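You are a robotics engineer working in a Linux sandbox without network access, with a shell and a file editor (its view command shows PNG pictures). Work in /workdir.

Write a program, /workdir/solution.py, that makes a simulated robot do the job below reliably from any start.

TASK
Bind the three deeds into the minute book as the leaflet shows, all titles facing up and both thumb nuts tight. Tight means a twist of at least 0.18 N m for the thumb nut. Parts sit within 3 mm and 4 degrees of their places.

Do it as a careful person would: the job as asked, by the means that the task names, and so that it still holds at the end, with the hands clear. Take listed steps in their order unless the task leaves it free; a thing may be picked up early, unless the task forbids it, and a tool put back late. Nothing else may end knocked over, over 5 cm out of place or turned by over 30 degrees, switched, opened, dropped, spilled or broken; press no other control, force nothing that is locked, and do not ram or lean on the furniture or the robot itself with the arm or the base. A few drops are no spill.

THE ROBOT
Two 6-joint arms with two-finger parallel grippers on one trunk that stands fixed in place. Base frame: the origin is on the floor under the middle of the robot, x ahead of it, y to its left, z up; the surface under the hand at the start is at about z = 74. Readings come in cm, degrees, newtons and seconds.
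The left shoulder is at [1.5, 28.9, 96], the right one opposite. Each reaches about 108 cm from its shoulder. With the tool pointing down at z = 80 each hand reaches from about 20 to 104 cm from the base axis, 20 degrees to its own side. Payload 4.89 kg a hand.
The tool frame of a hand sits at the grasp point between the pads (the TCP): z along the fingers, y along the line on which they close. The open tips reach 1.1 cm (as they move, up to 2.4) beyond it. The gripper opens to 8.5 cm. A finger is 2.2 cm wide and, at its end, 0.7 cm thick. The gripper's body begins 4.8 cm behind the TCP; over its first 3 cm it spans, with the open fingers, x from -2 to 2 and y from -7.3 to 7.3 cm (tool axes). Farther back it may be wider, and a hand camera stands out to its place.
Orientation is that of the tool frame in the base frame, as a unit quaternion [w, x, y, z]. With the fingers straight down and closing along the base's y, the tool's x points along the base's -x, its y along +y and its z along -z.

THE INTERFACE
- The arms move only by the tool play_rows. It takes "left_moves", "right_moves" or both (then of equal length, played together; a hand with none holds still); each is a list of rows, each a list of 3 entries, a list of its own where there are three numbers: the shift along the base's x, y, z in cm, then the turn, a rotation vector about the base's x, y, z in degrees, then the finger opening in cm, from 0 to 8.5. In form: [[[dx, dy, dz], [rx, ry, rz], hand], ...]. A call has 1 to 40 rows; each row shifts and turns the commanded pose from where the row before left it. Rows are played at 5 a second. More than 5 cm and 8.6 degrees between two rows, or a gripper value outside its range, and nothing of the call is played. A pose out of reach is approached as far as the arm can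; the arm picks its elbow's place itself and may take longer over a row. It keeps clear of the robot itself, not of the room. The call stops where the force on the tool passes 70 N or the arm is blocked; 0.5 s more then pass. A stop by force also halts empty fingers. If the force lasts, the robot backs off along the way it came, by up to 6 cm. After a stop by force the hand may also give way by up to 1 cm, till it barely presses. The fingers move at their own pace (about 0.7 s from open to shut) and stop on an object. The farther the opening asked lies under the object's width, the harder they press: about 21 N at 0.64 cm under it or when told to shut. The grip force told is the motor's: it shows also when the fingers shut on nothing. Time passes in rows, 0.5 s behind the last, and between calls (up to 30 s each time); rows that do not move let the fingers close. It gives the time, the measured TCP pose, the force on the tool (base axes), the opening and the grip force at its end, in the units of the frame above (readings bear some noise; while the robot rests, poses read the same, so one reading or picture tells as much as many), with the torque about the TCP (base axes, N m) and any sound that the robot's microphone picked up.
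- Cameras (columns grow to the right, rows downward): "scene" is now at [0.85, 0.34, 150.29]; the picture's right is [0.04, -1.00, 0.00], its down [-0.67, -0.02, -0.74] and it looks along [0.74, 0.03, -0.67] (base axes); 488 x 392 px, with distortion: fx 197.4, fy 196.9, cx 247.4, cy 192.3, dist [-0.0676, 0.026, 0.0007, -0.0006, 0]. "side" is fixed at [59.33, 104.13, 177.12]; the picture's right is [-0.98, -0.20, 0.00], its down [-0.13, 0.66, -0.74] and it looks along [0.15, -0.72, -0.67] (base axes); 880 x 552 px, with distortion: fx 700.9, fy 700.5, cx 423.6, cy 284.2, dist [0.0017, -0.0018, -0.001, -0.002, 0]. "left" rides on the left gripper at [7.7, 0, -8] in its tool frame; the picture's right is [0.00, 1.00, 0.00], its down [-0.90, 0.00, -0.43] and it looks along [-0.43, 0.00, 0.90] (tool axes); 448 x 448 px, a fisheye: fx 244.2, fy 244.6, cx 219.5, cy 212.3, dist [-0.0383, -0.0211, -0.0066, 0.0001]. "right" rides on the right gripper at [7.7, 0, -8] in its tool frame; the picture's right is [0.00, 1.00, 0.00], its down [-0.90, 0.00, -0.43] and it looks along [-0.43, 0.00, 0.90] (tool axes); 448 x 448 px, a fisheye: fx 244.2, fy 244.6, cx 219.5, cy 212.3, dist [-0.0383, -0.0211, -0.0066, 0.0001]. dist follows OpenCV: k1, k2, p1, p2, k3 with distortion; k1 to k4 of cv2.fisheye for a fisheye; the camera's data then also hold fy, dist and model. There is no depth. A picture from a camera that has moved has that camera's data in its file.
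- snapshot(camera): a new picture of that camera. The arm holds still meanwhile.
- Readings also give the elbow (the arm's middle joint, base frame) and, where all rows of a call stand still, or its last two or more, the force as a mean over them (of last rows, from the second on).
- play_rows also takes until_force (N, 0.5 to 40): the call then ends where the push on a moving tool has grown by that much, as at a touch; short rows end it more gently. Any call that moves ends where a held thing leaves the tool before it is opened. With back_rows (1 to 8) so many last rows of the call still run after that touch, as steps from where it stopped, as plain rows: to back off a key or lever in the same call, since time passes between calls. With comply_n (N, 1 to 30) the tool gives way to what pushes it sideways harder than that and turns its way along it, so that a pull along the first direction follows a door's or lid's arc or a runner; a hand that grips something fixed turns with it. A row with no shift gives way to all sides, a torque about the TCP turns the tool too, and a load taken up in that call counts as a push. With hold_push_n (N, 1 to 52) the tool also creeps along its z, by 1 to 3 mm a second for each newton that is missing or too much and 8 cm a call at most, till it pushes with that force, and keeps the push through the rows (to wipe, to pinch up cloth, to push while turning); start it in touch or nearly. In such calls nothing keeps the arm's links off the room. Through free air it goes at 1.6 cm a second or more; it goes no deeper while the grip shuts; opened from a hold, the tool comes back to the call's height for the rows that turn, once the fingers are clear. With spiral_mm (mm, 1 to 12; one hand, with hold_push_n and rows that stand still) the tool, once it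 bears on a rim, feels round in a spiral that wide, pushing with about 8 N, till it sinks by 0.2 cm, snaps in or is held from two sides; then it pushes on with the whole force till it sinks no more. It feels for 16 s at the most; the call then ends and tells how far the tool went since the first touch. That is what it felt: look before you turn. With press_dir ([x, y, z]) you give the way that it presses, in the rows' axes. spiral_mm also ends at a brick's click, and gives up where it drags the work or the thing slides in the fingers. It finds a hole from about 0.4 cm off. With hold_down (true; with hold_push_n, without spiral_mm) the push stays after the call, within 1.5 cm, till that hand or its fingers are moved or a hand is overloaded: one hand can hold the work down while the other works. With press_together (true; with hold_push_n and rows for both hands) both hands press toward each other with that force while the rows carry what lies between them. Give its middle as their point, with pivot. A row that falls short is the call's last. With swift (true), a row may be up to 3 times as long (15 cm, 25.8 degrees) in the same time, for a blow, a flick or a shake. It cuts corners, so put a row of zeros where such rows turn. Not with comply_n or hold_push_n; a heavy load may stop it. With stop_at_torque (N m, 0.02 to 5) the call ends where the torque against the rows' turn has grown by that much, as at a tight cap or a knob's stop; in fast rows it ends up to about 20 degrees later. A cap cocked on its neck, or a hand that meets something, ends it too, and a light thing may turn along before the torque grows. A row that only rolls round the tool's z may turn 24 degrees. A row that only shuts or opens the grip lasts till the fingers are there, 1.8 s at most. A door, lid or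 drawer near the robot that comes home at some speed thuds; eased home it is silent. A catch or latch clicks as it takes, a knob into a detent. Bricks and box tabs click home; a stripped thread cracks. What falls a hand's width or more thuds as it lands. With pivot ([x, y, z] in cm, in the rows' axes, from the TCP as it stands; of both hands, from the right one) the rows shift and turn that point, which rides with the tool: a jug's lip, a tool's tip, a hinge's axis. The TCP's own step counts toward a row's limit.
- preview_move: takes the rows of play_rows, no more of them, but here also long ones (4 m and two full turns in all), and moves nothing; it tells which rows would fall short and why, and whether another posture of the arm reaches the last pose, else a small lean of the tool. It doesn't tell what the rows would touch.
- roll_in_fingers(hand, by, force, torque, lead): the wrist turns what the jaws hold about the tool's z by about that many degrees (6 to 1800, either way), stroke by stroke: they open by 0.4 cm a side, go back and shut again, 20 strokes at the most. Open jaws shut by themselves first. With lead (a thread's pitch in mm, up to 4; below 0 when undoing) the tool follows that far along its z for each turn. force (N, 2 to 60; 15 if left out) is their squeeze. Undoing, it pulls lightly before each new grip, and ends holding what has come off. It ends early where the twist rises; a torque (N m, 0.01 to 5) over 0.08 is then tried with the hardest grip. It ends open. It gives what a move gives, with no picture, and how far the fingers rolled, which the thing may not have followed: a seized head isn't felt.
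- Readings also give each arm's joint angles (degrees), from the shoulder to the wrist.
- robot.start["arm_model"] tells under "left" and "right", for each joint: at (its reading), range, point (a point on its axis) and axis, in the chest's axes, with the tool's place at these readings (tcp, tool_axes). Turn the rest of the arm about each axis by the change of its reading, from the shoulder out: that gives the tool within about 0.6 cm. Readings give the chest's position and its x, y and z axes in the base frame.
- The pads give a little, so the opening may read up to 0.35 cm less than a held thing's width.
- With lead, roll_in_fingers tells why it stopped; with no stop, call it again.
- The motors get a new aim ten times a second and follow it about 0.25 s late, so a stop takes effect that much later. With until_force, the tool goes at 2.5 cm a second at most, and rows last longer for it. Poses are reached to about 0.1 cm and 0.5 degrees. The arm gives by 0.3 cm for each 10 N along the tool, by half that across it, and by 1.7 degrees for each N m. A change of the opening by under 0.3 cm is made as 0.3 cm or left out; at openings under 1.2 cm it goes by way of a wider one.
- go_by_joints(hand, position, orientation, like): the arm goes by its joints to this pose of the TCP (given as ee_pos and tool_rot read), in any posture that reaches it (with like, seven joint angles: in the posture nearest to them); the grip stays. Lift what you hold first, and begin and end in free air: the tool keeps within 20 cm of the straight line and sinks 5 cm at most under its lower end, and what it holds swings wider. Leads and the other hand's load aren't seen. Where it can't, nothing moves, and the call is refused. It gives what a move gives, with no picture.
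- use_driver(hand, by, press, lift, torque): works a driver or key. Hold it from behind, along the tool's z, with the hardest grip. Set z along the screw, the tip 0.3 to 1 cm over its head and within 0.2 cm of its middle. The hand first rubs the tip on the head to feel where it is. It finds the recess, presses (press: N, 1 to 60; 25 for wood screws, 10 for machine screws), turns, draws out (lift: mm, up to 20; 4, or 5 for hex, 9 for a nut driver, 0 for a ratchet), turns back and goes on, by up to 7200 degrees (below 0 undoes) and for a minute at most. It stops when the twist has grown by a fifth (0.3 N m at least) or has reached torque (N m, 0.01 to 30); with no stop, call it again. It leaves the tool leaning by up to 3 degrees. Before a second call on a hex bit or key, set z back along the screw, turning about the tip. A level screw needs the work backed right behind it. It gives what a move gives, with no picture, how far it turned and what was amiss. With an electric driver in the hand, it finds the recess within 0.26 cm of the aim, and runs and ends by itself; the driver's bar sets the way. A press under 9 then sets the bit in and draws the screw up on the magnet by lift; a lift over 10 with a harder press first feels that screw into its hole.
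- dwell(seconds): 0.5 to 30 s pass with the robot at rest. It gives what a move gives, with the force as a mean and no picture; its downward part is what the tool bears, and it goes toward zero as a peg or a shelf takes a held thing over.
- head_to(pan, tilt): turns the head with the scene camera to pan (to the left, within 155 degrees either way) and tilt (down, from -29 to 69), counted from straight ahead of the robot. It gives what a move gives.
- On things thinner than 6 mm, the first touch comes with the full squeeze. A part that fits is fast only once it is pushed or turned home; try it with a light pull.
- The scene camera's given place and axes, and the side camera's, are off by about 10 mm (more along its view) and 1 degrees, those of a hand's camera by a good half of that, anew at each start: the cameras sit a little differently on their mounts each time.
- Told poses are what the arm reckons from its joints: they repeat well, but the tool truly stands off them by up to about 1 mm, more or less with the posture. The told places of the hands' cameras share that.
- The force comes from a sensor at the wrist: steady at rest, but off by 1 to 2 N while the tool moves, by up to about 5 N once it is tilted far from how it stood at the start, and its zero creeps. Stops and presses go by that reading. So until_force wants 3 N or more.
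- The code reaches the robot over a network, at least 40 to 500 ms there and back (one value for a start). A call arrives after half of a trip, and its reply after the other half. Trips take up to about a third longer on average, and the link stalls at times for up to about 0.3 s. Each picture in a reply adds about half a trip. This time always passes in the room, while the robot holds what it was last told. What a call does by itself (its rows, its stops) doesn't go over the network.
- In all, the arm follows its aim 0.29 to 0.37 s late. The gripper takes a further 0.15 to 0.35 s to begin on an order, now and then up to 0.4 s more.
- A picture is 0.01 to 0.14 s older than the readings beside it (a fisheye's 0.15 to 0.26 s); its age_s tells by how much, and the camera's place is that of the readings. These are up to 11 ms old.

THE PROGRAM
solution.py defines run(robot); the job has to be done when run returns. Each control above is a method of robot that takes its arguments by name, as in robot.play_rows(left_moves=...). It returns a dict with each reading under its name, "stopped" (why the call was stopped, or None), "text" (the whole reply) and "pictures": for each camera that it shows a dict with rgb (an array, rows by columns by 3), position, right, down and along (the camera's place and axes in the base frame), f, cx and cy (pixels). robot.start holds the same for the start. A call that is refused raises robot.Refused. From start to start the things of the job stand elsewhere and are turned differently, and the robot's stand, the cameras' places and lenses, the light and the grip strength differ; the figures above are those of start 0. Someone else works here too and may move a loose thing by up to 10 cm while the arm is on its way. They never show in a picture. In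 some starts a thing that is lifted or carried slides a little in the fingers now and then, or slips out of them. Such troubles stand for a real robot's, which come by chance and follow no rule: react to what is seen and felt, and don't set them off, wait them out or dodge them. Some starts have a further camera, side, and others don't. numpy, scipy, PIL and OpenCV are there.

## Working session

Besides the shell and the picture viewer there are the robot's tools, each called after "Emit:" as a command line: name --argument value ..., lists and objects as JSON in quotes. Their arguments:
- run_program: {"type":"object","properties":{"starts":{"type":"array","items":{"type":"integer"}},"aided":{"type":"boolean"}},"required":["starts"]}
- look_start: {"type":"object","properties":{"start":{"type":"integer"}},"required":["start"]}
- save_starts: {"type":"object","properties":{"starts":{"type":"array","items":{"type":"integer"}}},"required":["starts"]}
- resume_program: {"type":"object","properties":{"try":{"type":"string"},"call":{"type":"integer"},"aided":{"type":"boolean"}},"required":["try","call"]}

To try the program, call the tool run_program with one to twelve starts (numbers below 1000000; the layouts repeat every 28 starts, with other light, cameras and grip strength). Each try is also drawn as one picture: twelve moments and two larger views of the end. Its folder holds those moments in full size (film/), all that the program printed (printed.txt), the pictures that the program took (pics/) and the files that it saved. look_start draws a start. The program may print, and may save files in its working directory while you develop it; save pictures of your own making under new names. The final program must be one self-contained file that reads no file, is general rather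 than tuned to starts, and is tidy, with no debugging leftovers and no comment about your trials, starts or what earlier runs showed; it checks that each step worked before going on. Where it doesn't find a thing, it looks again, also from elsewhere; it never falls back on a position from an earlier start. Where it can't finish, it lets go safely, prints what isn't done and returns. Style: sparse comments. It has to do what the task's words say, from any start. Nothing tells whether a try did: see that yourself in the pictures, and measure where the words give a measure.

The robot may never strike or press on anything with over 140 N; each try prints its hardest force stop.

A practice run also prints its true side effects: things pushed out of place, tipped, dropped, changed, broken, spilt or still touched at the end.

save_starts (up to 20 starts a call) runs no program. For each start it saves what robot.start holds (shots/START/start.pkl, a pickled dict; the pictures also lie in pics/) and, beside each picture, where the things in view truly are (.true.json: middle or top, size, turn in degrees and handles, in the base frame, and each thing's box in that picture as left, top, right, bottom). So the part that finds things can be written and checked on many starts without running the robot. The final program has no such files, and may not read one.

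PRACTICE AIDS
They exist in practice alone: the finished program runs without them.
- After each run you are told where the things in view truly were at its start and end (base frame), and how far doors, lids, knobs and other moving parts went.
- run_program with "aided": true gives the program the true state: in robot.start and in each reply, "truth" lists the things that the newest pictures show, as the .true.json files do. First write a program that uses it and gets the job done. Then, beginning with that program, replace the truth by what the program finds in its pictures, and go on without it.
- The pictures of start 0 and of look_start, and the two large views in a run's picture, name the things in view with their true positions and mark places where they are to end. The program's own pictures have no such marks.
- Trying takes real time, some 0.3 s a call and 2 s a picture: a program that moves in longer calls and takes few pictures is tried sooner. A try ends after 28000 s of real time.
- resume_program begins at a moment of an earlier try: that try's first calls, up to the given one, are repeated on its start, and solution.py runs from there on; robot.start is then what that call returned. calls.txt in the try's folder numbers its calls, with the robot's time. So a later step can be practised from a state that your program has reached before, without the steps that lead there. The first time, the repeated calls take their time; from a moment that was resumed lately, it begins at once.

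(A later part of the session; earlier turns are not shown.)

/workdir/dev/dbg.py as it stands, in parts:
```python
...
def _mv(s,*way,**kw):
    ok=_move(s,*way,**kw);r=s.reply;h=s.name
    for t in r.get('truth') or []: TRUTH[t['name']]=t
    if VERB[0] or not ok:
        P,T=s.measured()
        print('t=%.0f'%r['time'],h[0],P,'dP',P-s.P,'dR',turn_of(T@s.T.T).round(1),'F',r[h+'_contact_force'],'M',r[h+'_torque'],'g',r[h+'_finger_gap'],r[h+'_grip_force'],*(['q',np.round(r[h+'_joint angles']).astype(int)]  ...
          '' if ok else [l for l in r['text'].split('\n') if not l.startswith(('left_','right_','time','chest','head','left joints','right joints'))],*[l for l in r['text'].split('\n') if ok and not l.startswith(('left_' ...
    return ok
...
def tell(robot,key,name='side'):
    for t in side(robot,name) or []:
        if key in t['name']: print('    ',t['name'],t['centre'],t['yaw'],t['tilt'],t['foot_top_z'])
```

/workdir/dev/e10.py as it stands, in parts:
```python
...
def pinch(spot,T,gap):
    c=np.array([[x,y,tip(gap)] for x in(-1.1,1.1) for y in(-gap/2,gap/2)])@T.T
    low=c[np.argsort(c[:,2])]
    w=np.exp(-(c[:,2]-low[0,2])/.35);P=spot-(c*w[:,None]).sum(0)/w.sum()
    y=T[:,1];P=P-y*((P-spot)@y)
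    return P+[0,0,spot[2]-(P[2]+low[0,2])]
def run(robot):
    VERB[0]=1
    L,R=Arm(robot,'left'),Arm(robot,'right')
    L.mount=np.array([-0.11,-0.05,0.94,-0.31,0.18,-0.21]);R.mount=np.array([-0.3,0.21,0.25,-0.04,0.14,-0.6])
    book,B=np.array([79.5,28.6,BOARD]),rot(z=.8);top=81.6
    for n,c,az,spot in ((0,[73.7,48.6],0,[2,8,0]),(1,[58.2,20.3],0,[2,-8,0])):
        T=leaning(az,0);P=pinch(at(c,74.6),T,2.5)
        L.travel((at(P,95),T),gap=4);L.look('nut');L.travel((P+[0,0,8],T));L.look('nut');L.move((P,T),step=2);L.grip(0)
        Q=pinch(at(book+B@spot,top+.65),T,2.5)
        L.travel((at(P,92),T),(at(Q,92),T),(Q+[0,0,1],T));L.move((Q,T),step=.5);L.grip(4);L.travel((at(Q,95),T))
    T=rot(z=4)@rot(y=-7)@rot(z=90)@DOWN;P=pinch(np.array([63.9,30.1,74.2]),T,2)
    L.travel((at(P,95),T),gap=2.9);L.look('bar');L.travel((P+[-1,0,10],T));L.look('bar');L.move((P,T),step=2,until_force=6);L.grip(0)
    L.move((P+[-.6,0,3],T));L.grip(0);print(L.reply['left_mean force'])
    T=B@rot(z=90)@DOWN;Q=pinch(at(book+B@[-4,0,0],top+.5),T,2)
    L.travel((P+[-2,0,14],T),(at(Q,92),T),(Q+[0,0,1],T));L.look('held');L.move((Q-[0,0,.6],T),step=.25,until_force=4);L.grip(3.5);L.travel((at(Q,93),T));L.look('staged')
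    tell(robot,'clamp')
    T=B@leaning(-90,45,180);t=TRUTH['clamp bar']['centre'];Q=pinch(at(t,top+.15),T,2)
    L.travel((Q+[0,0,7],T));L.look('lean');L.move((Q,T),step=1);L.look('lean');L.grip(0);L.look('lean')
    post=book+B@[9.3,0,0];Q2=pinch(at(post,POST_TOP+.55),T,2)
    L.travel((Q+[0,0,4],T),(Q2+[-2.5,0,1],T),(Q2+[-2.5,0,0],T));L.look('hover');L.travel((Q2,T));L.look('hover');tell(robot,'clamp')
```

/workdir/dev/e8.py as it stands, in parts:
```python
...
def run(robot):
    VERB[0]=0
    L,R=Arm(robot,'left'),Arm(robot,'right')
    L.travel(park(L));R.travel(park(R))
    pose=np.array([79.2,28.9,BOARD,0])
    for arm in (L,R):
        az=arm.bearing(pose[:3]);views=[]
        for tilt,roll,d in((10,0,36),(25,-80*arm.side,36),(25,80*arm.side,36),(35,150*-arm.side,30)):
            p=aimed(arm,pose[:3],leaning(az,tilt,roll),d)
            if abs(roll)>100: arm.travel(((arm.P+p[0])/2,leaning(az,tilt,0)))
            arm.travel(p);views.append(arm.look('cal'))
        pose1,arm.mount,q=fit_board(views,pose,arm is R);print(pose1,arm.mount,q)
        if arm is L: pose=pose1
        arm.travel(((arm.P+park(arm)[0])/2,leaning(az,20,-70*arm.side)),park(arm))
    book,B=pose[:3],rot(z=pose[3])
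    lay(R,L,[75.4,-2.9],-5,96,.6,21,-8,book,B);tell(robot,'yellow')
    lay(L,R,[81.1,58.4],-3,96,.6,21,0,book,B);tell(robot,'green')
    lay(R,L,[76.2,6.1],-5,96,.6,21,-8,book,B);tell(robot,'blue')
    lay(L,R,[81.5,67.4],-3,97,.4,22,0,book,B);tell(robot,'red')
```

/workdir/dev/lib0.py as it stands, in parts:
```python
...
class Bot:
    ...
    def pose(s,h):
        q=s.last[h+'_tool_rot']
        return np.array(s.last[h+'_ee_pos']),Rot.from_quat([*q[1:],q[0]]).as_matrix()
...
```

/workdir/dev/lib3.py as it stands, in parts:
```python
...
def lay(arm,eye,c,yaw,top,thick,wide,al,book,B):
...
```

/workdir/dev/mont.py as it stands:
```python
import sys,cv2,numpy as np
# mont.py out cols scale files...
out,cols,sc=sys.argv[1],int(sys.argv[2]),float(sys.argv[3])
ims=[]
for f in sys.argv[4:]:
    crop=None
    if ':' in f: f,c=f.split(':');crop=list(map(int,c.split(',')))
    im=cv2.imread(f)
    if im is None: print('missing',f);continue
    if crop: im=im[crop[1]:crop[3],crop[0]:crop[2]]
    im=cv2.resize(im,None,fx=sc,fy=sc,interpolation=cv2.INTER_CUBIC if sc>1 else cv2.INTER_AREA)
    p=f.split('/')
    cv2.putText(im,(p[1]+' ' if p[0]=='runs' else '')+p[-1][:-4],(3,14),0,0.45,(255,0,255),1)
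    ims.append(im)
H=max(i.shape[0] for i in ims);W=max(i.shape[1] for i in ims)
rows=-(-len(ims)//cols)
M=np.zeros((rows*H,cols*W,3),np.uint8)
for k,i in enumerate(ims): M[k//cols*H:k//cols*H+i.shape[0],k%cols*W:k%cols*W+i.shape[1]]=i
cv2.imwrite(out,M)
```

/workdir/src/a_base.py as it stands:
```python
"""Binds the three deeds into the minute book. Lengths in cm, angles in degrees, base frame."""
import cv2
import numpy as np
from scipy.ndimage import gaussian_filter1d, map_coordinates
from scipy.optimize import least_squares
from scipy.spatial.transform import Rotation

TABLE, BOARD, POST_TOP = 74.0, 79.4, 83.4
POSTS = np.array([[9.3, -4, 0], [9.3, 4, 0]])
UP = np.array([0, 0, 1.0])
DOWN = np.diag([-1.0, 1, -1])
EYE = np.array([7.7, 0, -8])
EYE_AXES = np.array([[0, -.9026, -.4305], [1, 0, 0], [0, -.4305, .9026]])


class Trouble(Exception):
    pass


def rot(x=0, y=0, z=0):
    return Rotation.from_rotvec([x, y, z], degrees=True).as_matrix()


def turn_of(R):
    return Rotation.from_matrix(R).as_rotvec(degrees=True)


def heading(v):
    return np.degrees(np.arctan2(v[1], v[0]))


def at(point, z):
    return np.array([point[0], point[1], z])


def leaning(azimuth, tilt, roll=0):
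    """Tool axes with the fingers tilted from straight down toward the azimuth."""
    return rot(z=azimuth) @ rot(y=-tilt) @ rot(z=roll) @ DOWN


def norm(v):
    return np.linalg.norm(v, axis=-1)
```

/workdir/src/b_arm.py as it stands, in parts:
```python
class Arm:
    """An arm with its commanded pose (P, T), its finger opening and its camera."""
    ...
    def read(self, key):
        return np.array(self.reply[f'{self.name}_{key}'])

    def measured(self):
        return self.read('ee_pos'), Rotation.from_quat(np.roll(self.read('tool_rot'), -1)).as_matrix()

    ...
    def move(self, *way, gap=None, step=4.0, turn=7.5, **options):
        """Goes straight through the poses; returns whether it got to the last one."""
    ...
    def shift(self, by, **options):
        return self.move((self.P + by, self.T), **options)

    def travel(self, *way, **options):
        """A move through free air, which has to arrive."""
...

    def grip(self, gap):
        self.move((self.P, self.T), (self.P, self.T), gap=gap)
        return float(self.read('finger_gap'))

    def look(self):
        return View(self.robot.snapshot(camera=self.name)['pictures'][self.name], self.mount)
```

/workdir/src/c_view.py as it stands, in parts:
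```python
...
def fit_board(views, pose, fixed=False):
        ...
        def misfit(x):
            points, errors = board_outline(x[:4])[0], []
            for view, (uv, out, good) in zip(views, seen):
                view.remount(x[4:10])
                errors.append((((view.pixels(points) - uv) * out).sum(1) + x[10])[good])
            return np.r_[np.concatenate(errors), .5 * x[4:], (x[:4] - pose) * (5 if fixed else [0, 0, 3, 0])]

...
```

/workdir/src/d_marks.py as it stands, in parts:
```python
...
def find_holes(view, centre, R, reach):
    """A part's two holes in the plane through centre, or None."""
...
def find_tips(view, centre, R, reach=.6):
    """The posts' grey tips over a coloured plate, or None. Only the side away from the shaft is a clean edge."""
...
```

View /workdir/w/m.png

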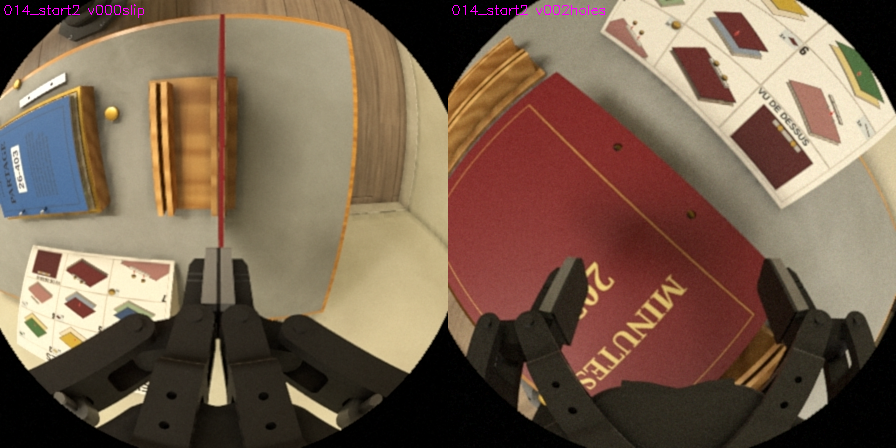

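```bash
cd /workdir && python3 - <<'EOF'
s=open('dev/e8.py').read()
r=s[s.index('def run('):s.index("    book,B=pose")]
e=open('dev/e10.py').read()
head=e[:e.index('def run(')];tail=e[e.index("    for n,c,az,spot"):]
r+='''    book,B=pose[:3],rot(z=pose[3]);book[2]=BOARD;top=81.6
    for a in ((R,L,[75.4,-2.9],-5,96,.6,21,-8),(L,R,[81.1,58.4],-3,96,.6,21,0),(R,L,[76.2,6.1],-5,96,.6,21,-8),(L,R,[81.5,67.4],-3,97,.4,22,0)):
        for k in range(3):
            try: lay(*a,book,B);break
            except Trouble as e: print('RETRY',e)
    VERB[0]=1
'''
open('dev/e11.py','w').write(head+r+tail)
EOF
sed -i 's/(5 if fixed else \[0, 0, 3, 0\])/([3, 3, 30, 3] if fixed else [0, 0, 30, 0])/' src/c_view.py
cat src/a_base.py src/b_arm.py src/c_view.py src/d_marks.py dev/dbg.py dev/lib3.py dev/e11.py > solution.py
```

```text
(no output)
```

Emit:
run_program --starts '[30]' --aided true

```text
start 30: the program ran to its end; ended at 410 s after 223 calls; force stops 1, the hardest at 124 N; side effects: mb bar is still touched; picture: runs/016_start30/film.png
truly, at the start (base frame, cm): yellow punched deed middle [75.4, -2.9, 85.5], turned -5.0 degrees; green punched deed middle [81.1, 58.4, 85.5], turned 177.0 degrees; blue punched deed middle [76.2, 6.1, 85.5], turned -5.0 degrees; red book cover middle [81.5, 67.4, 86.0], turned 177.0 degrees; clamp bar middle [63.9, 30.1, 74.5], turned -86.0 degrees; thumb nut middle [73.7, 48.6, 74.8], turned -57.0 degrees; thumb nut middle [58.2, 20.3, 74.8], turned -66.0 degrees; back board middle [79.5, 28.6, 81.2], turned -89.0 degrees; deed holder middle [81.3, 62.9, 77.0], turned -93.0 degrees; deed holder middle [75.8, 1.6, 77.0], turned -95.0 degrees
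truly, at the end (base frame, cm): yellow punched deed middle [79.4, 28.5, 79.7], turned -89.0 degrees; green punched deed middle [79.5, 28.6, 80.3], turned -89.0 degrees; blue punched deed middle [79.4, 28.6, 80.9], turned -89.0 degrees; red book cover middle [79.5, 28.7, 81.4], turned -89.0 degrees; clamp bar middle [88.9, 28.8, 84.2], turned -89.0 degrees; thumb nut middle [73.8, 48.1, 74.8], turned -58.0 degrees; thumb nut middle [81.8, 20.7, 82.4], turned -65.0 degrees; back board middle [79.4, 28.6, 81.2], turned -89.0 degrees; leaflet middle [113.3, 34.9, 87.3], turned -95.0 degrees; deed holder middle [75.8, 1.6, 77.0], turned -95.0 degrees; deed holder middle [81.3, 62.9, 77.0], turned -93.0 degrees
2.91 0.0 q [ -1  32   0 114 153  90  92] ['stops so far: 1, the hardest at 124 N', "stopped in row 6 (left hand): the force on the tool changed by as much as was asked; the commanded pose now lies on the row's line, as far along as the tool got"]
t=388 l [63.6  30.12 76.62] dP [0.   0.   0.01] dR [0. 0. 0.] F [0.5, 0.1, 1.1] M [-0.06, 0.09, 0.0] g 2.04 32.0  stops so far: 1, the hardest at 124 N
t=389 l [62.98 30.09 79.56] dP [-0.04  0.01 -0.07] dR [ 0.  -0.1 -0.1] F [-0.2, 0.3, -0.5] M [-0.06, -0.02, -0.05] g 2.04 31.3  stops so far: 1, the hardest at 124 N
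t=391 l [63.   30.08 79.57] dP [-0.02 -0.   -0.06] dR [ 0.  -0.1 -0.1] F [0.0, 0.3, -0.9] M [-0.05, 0.0, -0.04] g 2.04 31.7  stops so far: 1, the hardest at 124 N
[-0.1, 0.29, -0.81]
t=393 l [75.64 28.57 85.45] dP [ 0.04 -0.02  0.02] dR [ 0.1  0.1 -0.1] F [0.4, 0.2, -0.2] M [-0.05, 0.06, 0.01] g 2.04 32.3  stops so far: 1, the hardest at 124 N
t=396 l [75.64 28.55 84.31] dP [0. 0. 0.] dR [0. 0. 0.] F [0.1, 0.0, -0.8] M [-0.04, 0.0, -0.02] g 2.04 32.2 q [  0  38   0  84 122  90  91] ['stops so far: 1, the hardest at 124 N', "stopped in row 7 (left hand): the force on the tool changed by as much as was asked; the commanded pose now lies on the row's line, as far along as the tool got"]
t=398 l [75.64 28.54 84.32] dP [ 0.   -0.01  0.01] dR [0. 0. 0.] F [0.2, 0.1, 0.1] M [-0.05, 0.01, -0.02] g 3.53 0.0  stops so far: 1, the hardest at 124 N
t=399 l [75.57 28.62 93.07] dP [-0.03  0.03  0.07] dR [ 0.1  0.1 -0.1] F [-0.1, 0.1, -0.5] M [-0.02, -0.01, -0.03] g 3.53 0.2  stops so far: 1, the hardest at 124 N
     clamp bar [75.6, 28.5, 82.1] -89.0 0 [81.6, 82.6]
t=402 l [75.57 29.45 91.28] dP [-0.01  0.06  0.1 ] dR [-0.2 -0.   0.1] F [1.8, 0.9, -0.7] M [-0.2, 0.18, -0.2] g 3.53 0.0  stops so far: 1, the hardest at 124 N
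t=404 l [75.55 29.44 84.28] dP [-0.03  0.05  0.1 ] dR [-0.2  0.   0. ] F [2.1, 1.6, 0.1] M [-0.19, 0.21, -0.23] g 3.53 0.1  stops so far: 1, the hardest at 124 N
t=406 l [75.55 29.44 84.28] dP [-0.03  0.05  0.1 ] dR [-0.2 -0.   0.1] F [2.0, 1.5, 0.2] M [-0.17, 0.22, -0.24] g 1.99 31.9  stops so far: 1, the hardest at 124 N
t=408 l [86.36 29.78 86.43] dP [-0.02  0.05  0.05] dR [-0.2  0.   0. ] F [1.3, 1.9, -1.2] M [-0.26, 0.12, -0.12] g 1.99 31.7  stops so far: 1, the hardest at 124 N
t=410 l [88.89 29.76 86.45] dP [0.01 0.03 0.07] dR [-0.2  0.   0. ] F [1.3, 1.3, -1.6] M [-0.25, 0.14, -0.17] g 1.99 31.7  stops so far: 1, the hardest at 124 N
     clamp bar [88.9, 28.8, 84.2] -89.0 0 [83.7, 84.7]
```

```bash
cd /workdir; ls runs | tail -1; grep -v '^t=' runs/*_start30/printed.txt | cut -c1-220
```

```text
016_start30
[79.6  28.67 79.2   1.09] [-0.48 -0.09 -0.06  0.31  0.52 -0.17] 105.75
[79.52 28.71 79.19  1.07] [ 0.18 -0.42  0.07  0.04 -0.5  -0.31] 104.5
watch (0.7, array([85.4 , 29.83, 92.91]), -5, 25, 175)
   holes [-0.33 -0.09  1.33] yaw 0.14 8.10002469132039
   holes [0.   0.   0.95] yaw 0.28 8.08009900929438
0.31 -0.05 
-0.05 
0.08 
0.00 
watch (6.6, array([84.26, 23.87, 92.58]), 30, 35, -165)
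   holes [-0.51 -0.01  1.28] yaw -0.15 7.860025445251431
   holes [ 0.07 -0.04  0.92] yaw -0.15 7.880025380669788
   holes [-0.08  0.07  0.97] yaw 0.00 7.859999999999997
   holes [ 0.05 -0.02  0.83] yaw -0.14 7.920025252484995
0.39 0.40 0.43 0.41 0.45 0.48 0.46 0.44 0.44 0.53 -0.04 
0.06 
-0.04 
0.06 
watch (0.7, array([85.4 , 29.83, 92.91]), -5, 25, 175)
   holes [-0.46 -0.1   1.29] yaw 0.57 8.040398000099245
   holes [-0.   -0.06  0.98] yaw -0.29 8.04009950187185
0.34 0.27 0.28 0.18 
0.60 0.63 0.65 0.68 0.64 0.62 0.73 0.68 0.67 0.66 0.64 0.72 0.77 0.65 0.75 0.66 0.77 0.69 0.55 0.71 0.77 0.67 0.62 0.66 0.00 
0.05 
0.04 
watch (6.6, array([84.26, 23.87, 92.58]), 30, 35, -165)
   holes [-0.21 -0.32  1.21] yaw -0.15 7.880025380669788
   holes [ 0.01 -0.06  0.68] yaw -0.15 7.880025380669788
0.29 0.30 0.33 0.29 0.33 0.27 0.33 0.34 -0.08 
-0.02 
0.17 
0.49 0.54 0.52 0.04 
[-0.1, 0.29, -0.81]
     clamp bar [75.6, 28.5, 82.1] -89.0 0 [81.6, 82.6]
     clamp bar [88.9, 28.8, 84.2] -89.0 0 [83.7, 84.7]
```

```bash
cd /workdir; grep '^t=' runs/016_start30/printed.txt | head -16 | cut -c1-260; ls runs/016_start30/*.png | tail -14; R=runs/016_start30; python3 dev/mont.py w/m.png 3 0.9 $(ls $R/v*bar.png | tail -1) $R/v*staged.png $(ls $R/v*lean.png | sed -n '1p;3p') $R/v*hover.png
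```

```text
t=348 l [73.64 48.51 94.86] dP [-0.06 -0.09 -0.14] dR [ 0.1  0.1 -0.2] F [-0.3, 0.0, 0.3] M [-0.02, -0.06, -0.01] g 4.0 0.1 
t=349 l [73.56 48.52 84.76] dP [-0.14 -0.08 -0.14] dR [ 0.1  0.  -0.2] F [0.2, 0.0, 0.2] M [0.0, 0.03, 0.0] g 4.0 0.1 
t=351 l [73.82 48.56 79.06] dP [ 0.12 -0.04  2.16] dR [-3.1 -0.9 -0.8] F [-8.6, 1.2, 48.0] M [-2.29, 0.08, -0.39] g 4.23 7.5 
t=352 l [73.66 48.76 78.02] dP [0. 0. 0.] dR [0. 0. 0.] F [-0.7, 0.6, 2.7] M [-0.02, 0.02, -0.01] g 1.37 0.1 q [-18  40   0  92 132  88 -19] ['stops so far: 1, the hardest at 124 N', 'stopped in row 1 (left hand): the force on the tool passed its limit at 124 
t=355 l [81.53 36.7  85.4 ] dP [ 0.08 -0.   -0.15] dR [-0.1  0.2 -0.1] F [0.5, -0.3, 0.4] M [0.04, 0.08, 0.02] g 0.0 25.7  stops so far: 1, the hardest at 124 N
t=357 l [81.44 36.71 84.4 ] dP [-0.01  0.01 -0.15] dR [-0.1  0.1 -0.1] F [0.7, -0.2, 0.5] M [0.01, 0.07, 0.0] g 0.0 26.2  stops so far: 1, the hardest at 124 N
t=359 l [81.45 36.72 84.38] dP [ 0.    0.02 -0.17] dR [-0.1  0.1 -0.1] F [0.4, -0.1, 0.5] M [0.01, 0.03, 0.0] g 4.0 0.0  stops so far: 1, the hardest at 124 N
t=360 l [81.46 36.73 94.82] dP [ 0.01  0.03 -0.18] dR [-0.1  0.1 -0.1] F [-0.1, 0.1, -0.1] M [-0.03, 0.0, -0.03] g 4.0 0.1  stops so far: 1, the hardest at 124 N
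t=362 l [58.18 20.33 94.83] dP [-0.02  0.03 -0.17] dR [ 0.   0.  -0.1] F [0.2, 0.2, -0.3] M [-0.03, 0.05, 0.0] g 4.0 0.0  stops so far: 1, the hardest at 124 N
t=364 l [58.2  20.28 84.74] dP [ 0.   -0.02 -0.16] dR [-0.1  0.1 -0.1] F [0.6, 0.1, 0.3] M [-0.04, 0.09, 0.0] g 4.0 0.1  stops so far: 1, the hardest at 124 N
t=366 l [58.18 20.37 76.71] dP [-0.02  0.07 -0.19] dR [-0.1  0.2 -0.1] F [-0.2, 0.1, 0.9] M [-0.02, -0.03, 0.0] g 4.0 0.1  stops so far: 1, the hardest at 124 N
t=368 l [58.17 20.38 76.72] dP [-0.03  0.08 -0.18] dR [-0.1  0.2 -0.1] F [-0.4, 0.4, 1.0] M [-0.04, -0.03, 0.0] g 2.49 31.7  stops so far: 1, the hardest at 124 N
t=372 l [81.82 20.74 85.45] dP [ 0.07  0.03 -0.1 ] dR [-0.1  0.1 -0.2] F [0.5, 0.3, -0.3] M [-0.09, 0.05, 0.0] g 2.49 31.4  stops so far: 1, the hardest at 124 N
t=373 l [81.8  20.72 84.37] dP [ 0.05  0.01 -0.18] dR [-0.1  0.2 -0.1] F [0.4, -0.2, 0.0] M [0.01, 0.05, 0.0] g 2.49 31.4  stops so far: 1, the hardest at 124 N
t=374 l [81.8  20.72 84.37] dP [ 0.05  0.01 -0.18] dR [-0.1  0.2 -0.1] F [0.3, -0.2, 0.6] M [-0.01, 0.04, 0.01] g 4.03 0.0  stops so far: 1, the hardest at 124 N
t=376 l [81.79 20.75 94.83] dP [ 0.04  0.04 -0.17] dR [-0.1  0.1 -0.1] F [0.1, -0.2, -0.6] M [0.0, 0.02, -0.04] g 4.03 0.1  stops so far: 1, the hardest at 124 N
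runs/016_start30/v041laid.png
runs/016_start30/v042nut.png
runs/016_start30/v043nut.png
runs/016_start30/v044nut.png
runs/016_start30/v045nut.png
runs/016_start30/v046bar.png
runs/016_start30/v047bar.png
runs/016_start30/v048held.png
runs/016_start30/v049staged.png
runs/016_start30/v050lean.png
runs/016_start30/v051lean.png
runs/016_start30/v052lean.png
runs/016_start30/v053hover.png
runs/016_start30/v054hover.png
```

View /workdir/w/m.png

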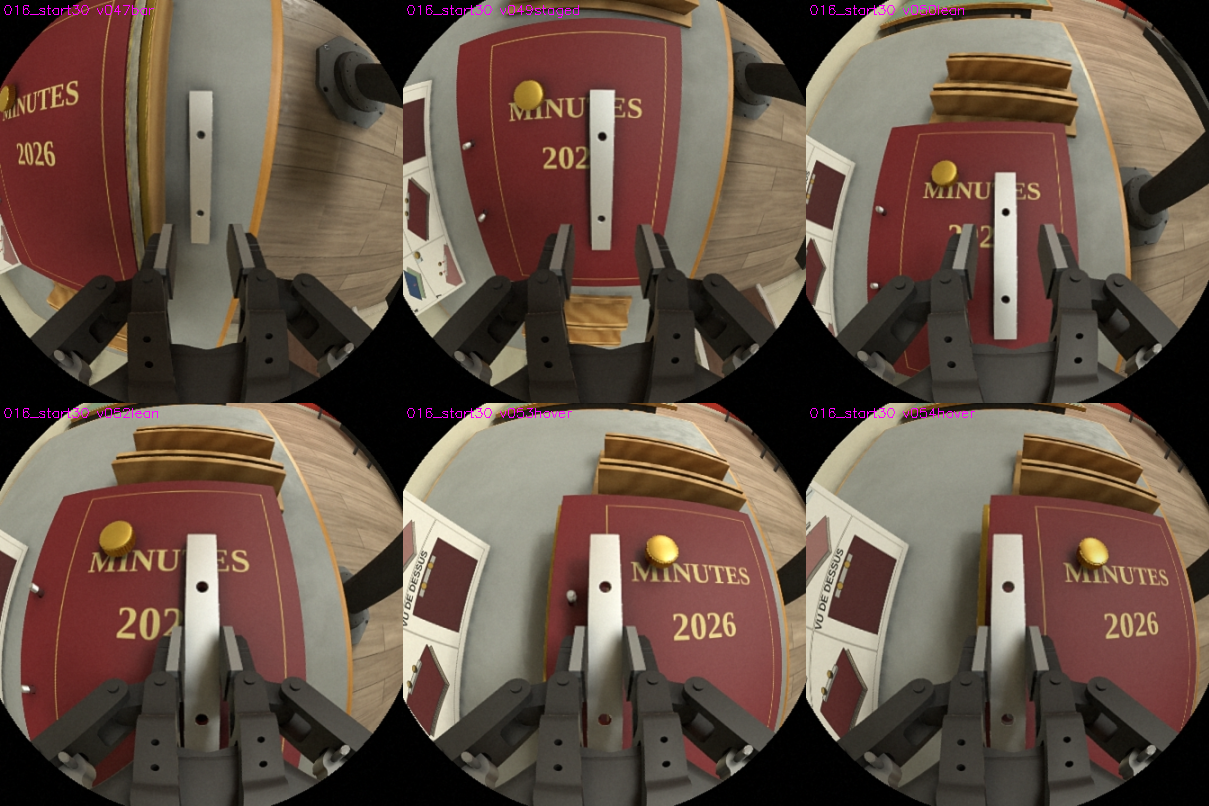

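```bash
cd /workdir; tail -4 runs/016_start30/calls.txt; python3 - <<'EOF'
s=open('src/b_arm.py').read()
s=s.replace('''    def grip(self, gap):''','''    def settle(self, within=.07):
        """Trims the hand, free of load, onto its commanded pose."""
        goal = self.P, self.T
        for _ in range(4):
            P, T = self.measured()
            askew = norm(turn_of(T @ goal[1].T)) > .45
            if norm(P - goal[0]) < within and not askew:
                break
            self.P, self.T = P, T if askew else goal[1]
            self.move(goal)

    def grip(self, gap):''')
open('src/b_arm.py','w').write(s)
s=open('dev/dbg.py').read()
s=s.replace("'left joints','right joints')","'left joints','right joints','stops so')")
open('dev/dbg.py','w').write(s)
e=open('dev/e10.py').read()
open('dev/lib4.py','w').write(e[:e.index('def run(')])
EOF
cat > dev/e12.py <<'EOF'
def run(robot):
    VERB[0]=1
    L,R=Arm(robot,'left'),Arm(robot,'right');L.gap=0
    L.mount=np.array([-0.48,-0.09,-0.06,0.31,0.52,-0.17]);R.mount=np.array([0.18,-0.42,0.07,0.04,-0.5,-0.31])
    book,B=np.array([79.5,28.6,BOARD]),rot(z=1.0);top=81.6;post=book+B@[9.3,0,4]
    H=find_holes(L.look('h'),at(post,84.75),B,1);print('holes',H)
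    L.shift(B@[-3.5,0,0]);v=L.look('t');print('tips',find_tips(v,post,B));L.shift(B@[3.5,0,0])
    L.shift(at(post-H.mean(0),0));L.settle()
    for dz in(.5,.3,.3,.3,.3):
        L.shift([0,0,-dz],step=.2);L.grip(0);L.look('d')
        if L.read('contact_force')[2]>3: break
    L.grip(3.5);L.travel((L.P+[0,0,6],L.T));L.look('laid');tell(robot,'clamp')
    n=np.array([81.8,20.7,0])
    L.travel((at(n,95),DOWN));L.look('top')
    L.travel((at(post,93),DOWN));L.look('top')
    T=leaning(0,35);P=pinch(at(n,top+.35),T,2.5)
    L.travel((P+[0,0,6],T),gap=3.8);L.settle();L.look('n');L.move((P,T),step=1,until_force=5);L.look('n');L.grip(0);L.look('n')
    Q=pinch(at(post+B@[0,-4,0],POST_TOP+.35+.5),T,2.5)
    L.travel((at(P,Q[2]+1),T),(Q+[0,0,1],T));L.look('n');L.travel((Q,T));L.settle();L.look('n');tell(robot,'nut')
EOF
cat src/a_base.py src/b_arm.py src/c_view.py src/d_marks.py dev/dbg.py dev/lib3.py dev/lib4.py dev/e12.py > solution.py
```

```text
220 408.4 s snapshot
221 409.5 s play_rows
222 409.7 s snapshot
223 409.9 s snapshot
```

Emit:
resume_program --try "016_start30" --call 221 --aided true

```text
start 30: the program ran to its end; ended at 445 s after 35 calls; force stops 1, the hardest at 124 N; side effects: mb nut1 is still touched; picture: runs/017_start30/film.png
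truly, at the start (base frame, cm): yellow punched deed middle [75.4, -2.9, 85.5], turned -5.0 degrees; green punched deed middle [81.1, 58.4, 85.5], turned 177.0 degrees; blue punched deed middle [76.2, 6.1, 85.5], turned -5.0 degrees; red book cover middle [81.5, 67.4, 86.0], turned 177.0 degrees; clamp bar middle [63.9, 30.1, 74.5], turned -86.0 degrees; thumb nut middle [73.7, 48.6, 74.8], turned -57.0 degrees; thumb nut middle [58.2, 20.3, 74.8], turned -66.0 degrees; back board middle [79.5, 28.6, 81.2], turned -89.0 degrees; deed holder middle [81.3, 62.9, 77.0], turned -93.0 degrees; deed holder middle [75.8, 1.6, 77.0], turned -95.0 degrees
truly, at the end (base frame, cm): yellow punched deed middle [79.4, 28.5, 79.7], turned -89.0 degrees; green punched deed middle [79.5, 28.6, 80.3], turned -89.0 degrees; blue punched deed middle [79.4, 28.6, 80.9], turned -89.0 degrees; red book cover middle [79.5, 28.7, 81.4], turned -89.0 degrees; clamp bar middle [88.7, 28.8, 82.1], turned -89.0 degrees; thumb nut middle [73.8, 48.1, 74.8], turned -58.0 degrees; thumb nut middle [88.9, 24.8, 84.7], turned -65.0 degrees; back board middle [79.5, 28.6, 81.2], turned -89.0 degrees; leaflet middle [113.3, 34.9, 87.3], turned -95.0 degrees; deed holder middle [75.8, 1.6, 77.0], turned -95.0 degrees; deed holder middle [81.3, 62.9, 77.0], turned -93.0 degrees
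8 
t=413 l [88.8  29.67 86.38] dP [-0.02  0.02 -0.09] dR [0. 0. 0.] F [1.6, 1.7, -1.7] M [-0.3, 0.17, -0.18] g 1.99 31.2 
t=414 l [88.8  29.65 86.5 ] dP [-0.02  0.    0.03] dR [0. 0. 0.] F [1.6, 1.8, -1.8] M [-0.3, 0.2, -0.19] g 1.99 31.7 
t=416 l [88.81 29.66 86.02] dP [-0.01  0.01  0.05] dR [0. 0. 0.] F [1.7, 1.8, -0.8] M [-0.25, 0.2, -0.21] g 1.99 31.1 
t=417 l [88.81 29.66 86.02] dP [-0.01  0.01  0.05] dR [0. 0. 0.] F [1.1, 1.7, -0.4] M [-0.22, 0.22, -0.18] g 1.99 31.7 
t=418 l [88.77 29.66 85.98] dP [-0.05  0.01  0.31] dR [-0.1 -0.  -0. ] F [-0.6, 1.5, 5.1] M [-0.31, 0.29, -0.22] g 1.99 31.3 
t=420 l [88.75 29.67 85.97] dP [-0.07  0.02  0.3 ] dR [-0.2  0.   0.1] F [-0.9, 1.8, 5.1] M [-0.37, 0.28, -0.21] g 1.99 31.3 
t=422 l [88.74 29.67 85.93] dP [-0.08  0.02  0.26] dR [-0.1  0.1 -0. ] F [1.5, 1.9, -0.4] M [-0.29, 0.15, -0.16] g 3.53 0.1 
t=423 l [88.83 29.66 91.76] dP [0.01 0.01 0.09] dR [0.3 0.1 0.1] F [1.6, 1.6, -1.0] M [-0.31, 0.17, -0.2] g 3.53 0.0 
     clamp bar [88.7, 28.8, 82.1] -89.0 0 [81.6, 82.6]
t=428 l [81.79 20.61 95.1 ] dP [-0.01 -0.09  0.1 ] dR [-0.2 -0.1  0.3] F [0.6, 0.7, 0.3] M [-0.12, 0.1, -0.01] g 3.53 0.1 
t=429 l [88.77 28.78 93.07] dP [-0.03  0.02  0.07] dR [-0.2  0.  -0.2] F [0.0, 0.2, 0.0] M [-0.07, 0.01, 0.0] g 3.53 0.0 
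t=431 l [81.32 20.64 90.53] dP [-0.01 -0.06  0.07] dR [ 0.1 -0.2 -0.1] F [1.8, 0.8, 0.4] M [-0.11, 0.26, -0.09] g 3.81 0.0 
t=432 l [81.39 20.77 90.41] dP [ 0.06  0.07 -0.05] dR [ 0.1 -0.2 -0.1] F [1.3, 0.6, 0.3] M [-0.07, 0.18, -0.06] g 3.81 0.1 
t=433 l [81.29 20.74 90.52] dP [-0.04  0.04  0.06] dR [ 0.1 -0.2 -0.1] F [1.5, 0.7, 0.4] M [-0.08, 0.21, -0.09] g 3.81 0.1 
t=434 l [81.33 20.62 90.41] dP [-0.   -0.08 -0.05] dR [ 0.1 -0.2 -0.1] F [1.1, 0.6, 0.2] M [-0.08, 0.15, -0.08] g 3.81 0.0 
t=435 l [81.31 20.72 90.52] dP [-0.02  0.02  0.06] dR [ 0.1 -0.2 -0.1] F [1.5, 0.3, -0.2] M [-0.05, 0.17, -0.05] g 3.81 0.1 
t=439 l [81.32 20.7  84.54] dP [-0.01  0.    0.08] dR [ 0.1 -0.2 -0.1] F [1.3, 0.6, 0.6] M [-0.09, 0.19, -0.09] g 3.81 0.0 
t=441 l [81.32 20.7  84.53] dP [-0.01  0.    0.07] dR [ 0.1 -0.2 -0.1] F [1.4, 0.5, 0.6] M [-0.05, 0.23, -0.07] g 2.49 31.8 
t=443 l [88.4  24.8  87.79] dP [-0.    0.04  0.03] dR [ 0.  -0.2 -0.1] F [1.0, 0.8, -0.6] M [-0.1, 0.1, -0.11] g 2.49 31.8 
t=444 l [88.41 24.79 86.8 ] dP [0.01 0.03 0.04] dR [ 0.1 -0.2 -0.1] F [1.2, 0.3, 0.0] M [-0.04, 0.19, -0.04] g 2.49 31.6 
     thumb nut [73.8, 48.1, 74.8] -58.0 0 [74.0, 75.6]
     thumb nut [88.9, 24.8, 84.7] -65.0 0 [83.9, 85.5]
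```

```bash
cd /workdir; R=runs/$(ls runs | tail -1); cut -c1-200 $R/printed.txt | head -14
```

```text
holes [[88.91 24.8  84.75]
 [88.85 32.96 84.75]]
t=411 l [85.37 29.7  86.44] dP [-0.03 -0.01 -0.03] dR [-0.  -0.   0.1] F [2.1, 1.6, -1.4] M [-0.24, 0.21, -0.24] g 1.99 31.9 
tips None
t=412 l [88.86 29.8  86.41] dP [-0.04  0.03 -0.06] dR [0. 0. 0.] F [1.3, 1.5, -1.6] M [-0.27, 0.15, -0.15] g 1.99 31.8 
t=413 l [88.8  29.67 86.38] dP [-0.02  0.02 -0.09] dR [0. 0. 0.] F [1.6, 1.7, -1.7] M [-0.3, 0.17, -0.18] g 1.99 31.2 
t=414 l [88.8  29.65 86.5 ] dP [-0.02  0.    0.03] dR [0. 0. 0.] F [1.6, 1.8, -1.8] M [-0.3, 0.2, -0.19] g 1.99 31.7 
t=416 l [88.81 29.66 86.02] dP [-0.01  0.01  0.05] dR [0. 0. 0.] F [1.7, 1.8, -0.8] M [-0.25, 0.2, -0.21] g 1.99 31.1 
t=417 l [88.81 29.66 86.02] dP [-0.01  0.01  0.05] dR [0. 0. 0.] F [1.1, 1.7, -0.4] M [-0.22, 0.22, -0.18] g 1.99 31.7 
t=418 l [88.77 29.66 85.98] dP [-0.05  0.01  0.31] dR [-0.1 -0.  -0. ] F [-0.6, 1.5, 5.1] M [-0.31, 0.29, -0.22] g 1.99 31.3 
t=420 l [88.75 29.67 85.97] dP [-0.07  0.02  0.3 ] dR [-0.2  0.   0.1] F [-0.9, 1.8, 5.1] M [-0.37, 0.28, -0.21] g 1.99 31.3 
t=422 l [88.74 29.67 85.93] dP [-0.08  0.02  0.26] dR [-0.1  0.1 -0. ] F [1.5, 1.9, -0.4] M [-0.29, 0.15, -0.16] g 3.53 0.1 
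t=423 l [88.83 29.66 91.76] dP [0.01 0.01 0.09] dR [0.3 0.1 0.1] F [1.6, 1.6, -1.0] M [-0.31, 0.17, -0.2] g 3.53 0.0 
     clamp bar [88.7, 28.8, 82.1] -89.0 0 [81.6, 82.6]
```

```bash
cd /workdir; R=runs/017_start30; ls $R/v*.png | tr '\n' ' '; python3 dev/mont.py w/m.png 4 0.72 $R/v001t.png $R/v004laid.png $R/v006top.png $R/v007n.png $R/v008n.png $R/v009n.png $R/v010n.png $R/v011n.png
```

```text
runs/017_start30/v000h.png runs/017_start30/v001t.png runs/017_start30/v002d.png runs/017_start30/v003d.png runs/017_start30/v004laid.png runs/017_start30/v005top.png runs/017_start30/v006top.png runs/017_start30/v007n.png runs/017_start30/v008n.png runs/017_start30/v009n.png runs/017_start30/v010n.png runs/017_start30/v011n.png 
```

View /workdir/w/m.png

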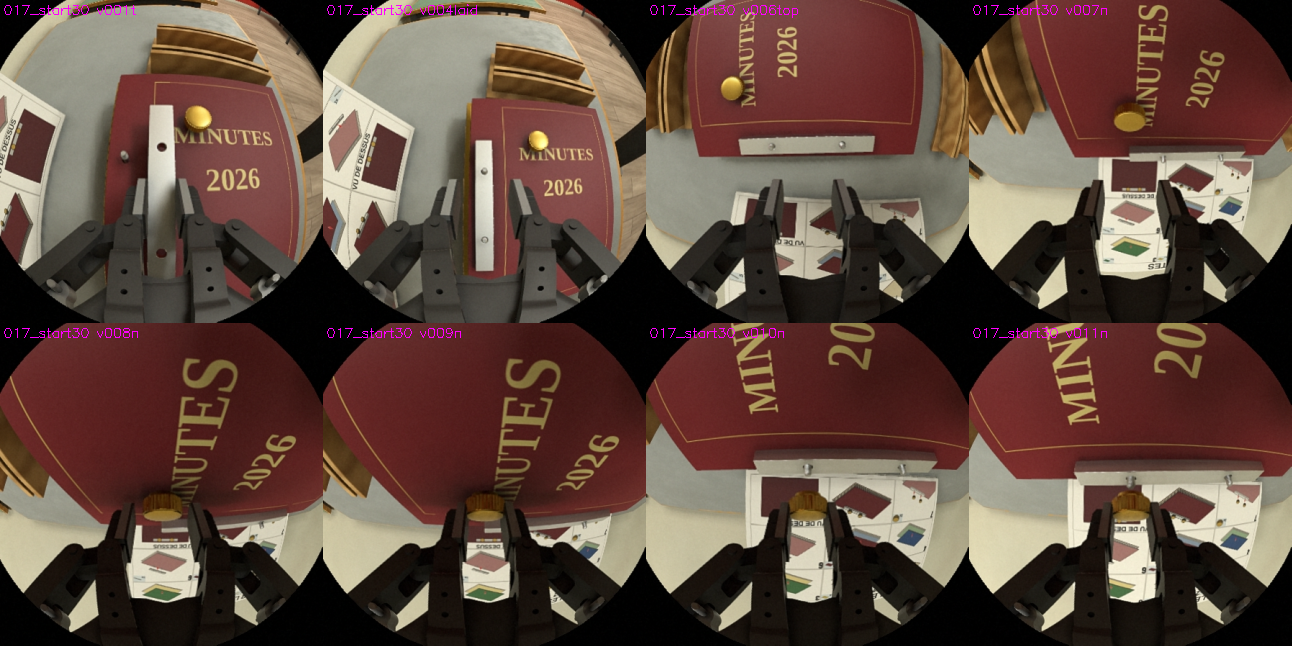

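```bash
cd /workdir; cat > dev/lib5.py <<'EOF'
def feel_down(arm,depths,loaded):
    for dz in depths:
        arm.shift([0,0,-dz],step=.25);P0=arm.P
        for k in range(1,40):
            if not loaded(): break
            r=.076*k**.5;arm.move((P0+rot(z=360*r/.15)@[r,0,0],arm.T))
        print('feel',dz,k)
def nutz(robot,arm):
    r=robot.snapshot(camera=arm.name)
    return [(t['centre'],t['yaw'],t['tilt']) for t in r['truth'] if 'nut' in t['name'] and t['centre'][0]>85]
def prelude(robot):
    L,R=Arm(robot,'left'),Arm(robot,'right');L.gap=0
    L.mount=np.array([-0.48,-0.09,-0.06,0.31,0.52,-0.17]);R.mount=np.array([0.18,-0.42,0.07,0.04,-0.5,-0.31])
    book,B=np.array([79.5,28.6,BOARD]),rot(z=1.0);top=81.6;post=book+B@[9.3,0,4]
    L.shift([-.05,-.1,0]);z0=L.measured()[0][2]-L.P[2]
    feel_down(L,(.7,.3,.3,.3,.3),lambda:L.measured()[0][2]-L.P[2]-z0>.14)
    L.grip(3.5);L.travel((L.P+[0,0,6],L.T))
    n=np.array([81.8,20.7,0])
    T=leaning(0,35);P=pinch(at(n,top+.35),T,2.5)
    L.travel((at(n,93),DOWN),(P+[0,0,2],T),gap=3.8);L.move((P,T),step=1);L.grip(0)
    Q=pinch(at(post+B@[0,-4,0],POST_TOP+.35+.5),T,2.5)
    L.travel((at(P,Q[2]+1),T),(Q+[0,0,1],T),(Q,T))
    return L,R,post+B@[0,-4,0],Q,T
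EOF
cat > dev/e13.py <<'EOF'
def run(robot):
    VERB[0]=0
    L,R,p,Q,T=prelude(robot);print(nutz(robot,L))
    for d in [(0,0),(.1,0),(.2,0),(.3,0),(-.1,0),(-.2,0),(-.3,0),(0,.1),(0,.2),(0,.3),(0,-.1),(0,-.2),(0,-.3),(0,0)]:
        L.move((at(L.P,Q[2]),T),(Q+[*d,0],T));P0=L.measured()[0]
        L.move((Q+[*d,-.9],T),step=.25);P1=L.measured()[0]
        print(d,P0-Q,P1-Q,L.read('contact_force'))
    print(nutz(robot,L));L.look('on')
    def about(a,dz=0):
        P,T=L.P,L.T;n=int(np.ceil(abs(a)/8))
        return [(at(p,0)+rot(z=a*k/n)@(P-at(p,0))+[0,0,dz*k/n],rot(z=a*k/n)@T) for k in range(1,n+1)]
    VERB[0]=1
    L.move(*about(-40),turn=8.5);print(nutz(robot,L))
    for s in range(8):
        VERB[0]=0;L.grip(3.4);L.move(*about(80),turn=8.5);L.grip(0);VERB[0]=1
        L.move(*about(-80,-.05),turn=8.5);print(nutz(robot,L))
EOF
cat src/a_base.py src/b_arm.py src/c_view.py src/d_marks.py dev/dbg.py dev/lib3.py dev/lib4.py dev/lib5.py dev/e13.py > solution.py
```

```text
(no output)
```

Emit:
resume_program --try "016_start30" --call 221 --aided true

```text
start 30: the program ran to its end; ended at 556 s after 93 calls; force stops 0; side effects: mb bar is still touched; mb nut1 is still touched; picture: runs/018_start30/film.png
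truly, at the start (base frame, cm): yellow punched deed middle [75.4, -2.9, 85.5], turned -5.0 degrees; green punched deed middle [81.1, 58.4, 85.5], turned 177.0 degrees; blue punched deed middle [76.2, 6.1, 85.5], turned -5.0 degrees; red book cover middle [81.5, 67.4, 86.0], turned 177.0 degrees; clamp bar middle [63.9, 30.1, 74.5], turned -86.0 degrees; thumb nut middle [73.7, 48.6, 74.8], turned -57.0 degrees; thumb nut middle [58.2, 20.3, 74.8], turned -66.0 degrees; back board middle [79.5, 28.6, 81.2], turned -89.0 degrees; deed holder middle [81.3, 62.9, 77.0], turned -93.0 degrees; deed holder middle [75.8, 1.6, 77.0], turned -95.0 degrees
truly, at the end (base frame, cm): yellow punched deed middle [79.5, 28.5, 79.7], turned -89.0 degrees; green punched deed middle [79.6, 28.5, 80.3], turned -89.0 degrees; blue punched deed middle [79.5, 28.5, 80.9], turned -89.0 degrees; red book cover middle [79.6, 28.6, 81.4], turned -89.0 degrees; clamp bar middle [88.8, 28.7, 82.1], turned -89.0 degrees; thumb nut middle [88.8, 24.7, 83.8], turned -26.0 degrees; back board middle [79.5, 28.6, 81.2], turned -89.0 degrees; leaflet middle [113.3, 34.9, 87.3], turned -95.0 degrees; deed holder middle [75.8, 1.6, 77.0], turned -95.0 degrees; deed holder middle [81.3, 62.9, 77.0], turned -93.0 degrees
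feel 0.7 2
feel 0.3 1
feel 0.3 1
feel 0.3 8
feel 0.3 1
[([89.0, 24.8, 84.7], -65.0, 0)]
(0, 0) [ 0.03  0.01 -0.1 ] [ 0.04  0.01 -0.65] [0.7 0.7 6.2]
(0.1, 0) [ 0.11  0.07 -0.17] [ 0.1   0.05 -0.66] [0.6 0.5 5.6]
(0.2, 0) [ 0.24 -0.01 -0.16] [ 0.23 -0.01 -0.67] [0.9 1.  6.5]
(0.3, 0) [ 0.29  0.03 -0.11] [ 0.33  0.03 -0.67] [0.4 1.1 6.8]
(-0.1, 0) [-0.12 -0.01 -0.15] [-0.13 -0.01 -0.82] [1.  0.7 5.9]
(-0.2, 0) [-0.23  0.03 -0.15] [-0.2   0.02 -0.81] [1.1 0.1 6.2]
(-0.3, 0) [-0.26 -0.02 -0.18] [-0.24  0.04 -0.77] [1.4 1.3 5.7]
(0, 0.1) [ 0.03  0.14 -0.23] [-0.02  0.13 -0.79] [1.4 0.8 7.2]
(0, 0.2) [-0.01  0.23 -0.24] [-0.05  0.15 -0.75] [ 2.3 -1.8  7. ]
(0, 0.3) [ 0.02  0.33 -0.28] [-0.01  0.16 -0.65] [ 0.7 -3.9  8.8]
(0, -0.1) [-0.01 -0.08 -0.24] [-0.04  0.05 -0.53] [-1.5  3.  10.1]
(0, -0.2) [-0.03  0.02 -0.52] [-0.05  0.01 -0.53] [-0.1  5.9 12. ]
(0, -0.3) [-0.02 -0.06 -0.54] [-0.04 -0.06 -0.55] [-0.1  6.  12. ]
(0, 0) [-0.01 -0.02 -0.31] [-0.01  0.01 -0.55] [ 0.5  0.8 11.8]
[([88.8, 24.8, 84.0], -67.0, 0)]
t=481 l [88.49 25.04 86.17] dP [-0.02 -0.02  0.31] dR [-0.3 -0.7  0. ] F [0.3, 0.2, 12.6] M [-0.24, 0.29, -0.15] g 2.49 32.1 
[([88.8, 24.7, 84.0], -107.0, 0)]
t=491 l [88.48 25.05 85.48] dP [-0.03 -0.01 -0.33] dR [-0.3 -0.1  0.1] F [1.3, -0.3, -0.3] M [-0.12, 0.15, -0.14] g 2.49 32.0 
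[([88.8, 24.7, 84.0], 174.0, 0)]
t=500 l [88.5  25.04 85.44] dP [-0.01 -0.02 -0.32] dR [-0.4 -0.1 -0.1] F [1.5, 0.0, -0.1] M [-0.12, 0.2, -0.16] g 2.49 31.3 
[([88.8, 24.7, 83.9], 94.0, 0)]
t=509 l [88.5  25.04 85.33] dP [-0.01 -0.02 -0.38] dR [-0.3 -0.   0.2] F [1.5, -0.4, 0.1] M [-0.12, 0.22, -0.15] g 2.49 31.4 
[([88.8, 24.7, 83.9], 14.0, 0)]
t=518 l [88.5  24.98 85.28] dP [-0.01 -0.08 -0.38] dR [-0.3 -0.2  0.3] F [1.1, -0.7, -0.3] M [-0.11, 0.19, -0.14] g 2.49 31.2 
[([88.8, 24.7, 83.9], -66.0, 0)]
t=528 l [88.47 25.03 85.24] dP [-0.04 -0.03 -0.37] dR [-0.2 -0.2 -0. ] F [0.9, -0.1, -0.2] M [-0.11, 0.14, -0.15] g 2.49 31.6 
[([88.8, 24.7, 83.9], -145.0, 0)]
t=537 l [88.49 25.01 85.21] dP [-0.02 -0.05 -0.35] dR [-0.1 -0.1  0. ] F [2.0, 0.0, 2.7] M [-0.15, 0.2, -0.16] g 2.49 31.7 
[([88.8, 24.7, 83.8], 134.0, 0)]
t=546 l [88.44 25.03 85.22] dP [-0.07 -0.03 -0.29] dR [-0.1 -0.1  0. ] F [1.7, 0.1, 3.4] M [-0.09, 0.1, -0.12] g 2.49 32.1 
[([88.8, 24.7, 83.8], 54.0, 0)]
t=556 l [88.52 24.97 85.23] dP [ 0.01 -0.09 -0.23] dR [-0.5 -0.5  0.2] F [2.6, -1.6, 3.4] M [-0.15, 0.2, -0.17] g 2.49 31.8 
[([88.8, 24.7, 83.8], -26.0, 0)]
```

```bash
cd /workdir; R=runs/$(ls runs | tail -1); cut -c1-200 $R/printed.txt | head -24
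```

```text
feel 0.7 2
feel 0.3 1
feel 0.3 1
feel 0.3 8
feel 0.3 1
[([89.0, 24.8, 84.7], -65.0, 0)]
(0, 0) [ 0.03  0.01 -0.1 ] [ 0.04  0.01 -0.65] [0.7 0.7 6.2]
(0.1, 0) [ 0.11  0.07 -0.17] [ 0.1   0.05 -0.66] [0.6 0.5 5.6]
(0.2, 0) [ 0.24 -0.01 -0.16] [ 0.23 -0.01 -0.67] [0.9 1.  6.5]
(0.3, 0) [ 0.29  0.03 -0.11] [ 0.33  0.03 -0.67] [0.4 1.1 6.8]
(-0.1, 0) [-0.12 -0.01 -0.15] [-0.13 -0.01 -0.82] [1.  0.7 5.9]
(-0.2, 0) [-0.23  0.03 -0.15] [-0.2   0.02 -0.81] [1.1 0.1 6.2]
(-0.3, 0) [-0.26 -0.02 -0.18] [-0.24  0.04 -0.77] [1.4 1.3 5.7]
(0, 0.1) [ 0.03  0.14 -0.23] [-0.02  0.13 -0.79] [1.4 0.8 7.2]
(0, 0.2) [-0.01  0.23 -0.24] [-0.05  0.15 -0.75] [ 2.3 -1.8  7. ]
(0, 0.3) [ 0.02  0.33 -0.28] [-0.01  0.16 -0.65] [ 0.7 -3.9  8.8]
(0, -0.1) [-0.01 -0.08 -0.24] [-0.04  0.05 -0.53] [-1.5  3.  10.1]
(0, -0.2) [-0.03  0.02 -0.52] [-0.05  0.01 -0.53] [-0.1  5.9 12. ]
(0, -0.3) [-0.02 -0.06 -0.54] [-0.04 -0.06 -0.55] [-0.1  6.  12. ]
(0, 0) [-0.01 -0.02 -0.31] [-0.01  0.01 -0.55] [ 0.5  0.8 11.8]
[([88.8, 24.8, 84.0], -67.0, 0)]
t=481 l [88.49 25.04 86.17] dP [-0.02 -0.02  0.31] dR [-0.3 -0.7  0. ] F [0.3, 0.2, 12.6] M [-0.24, 0.29, -0.15] g 2.49 32.1 
[([88.8, 24.7, 84.0], -107.0, 0)]
t=491 l [88.48 25.05 85.48] dP [-0.03 -0.01 -0.33] dR [-0.3 -0.1  0.1] F [1.3, -0.3, -0.3] M [-0.12, 0.15, -0.14] g 2.49 32.0 
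```

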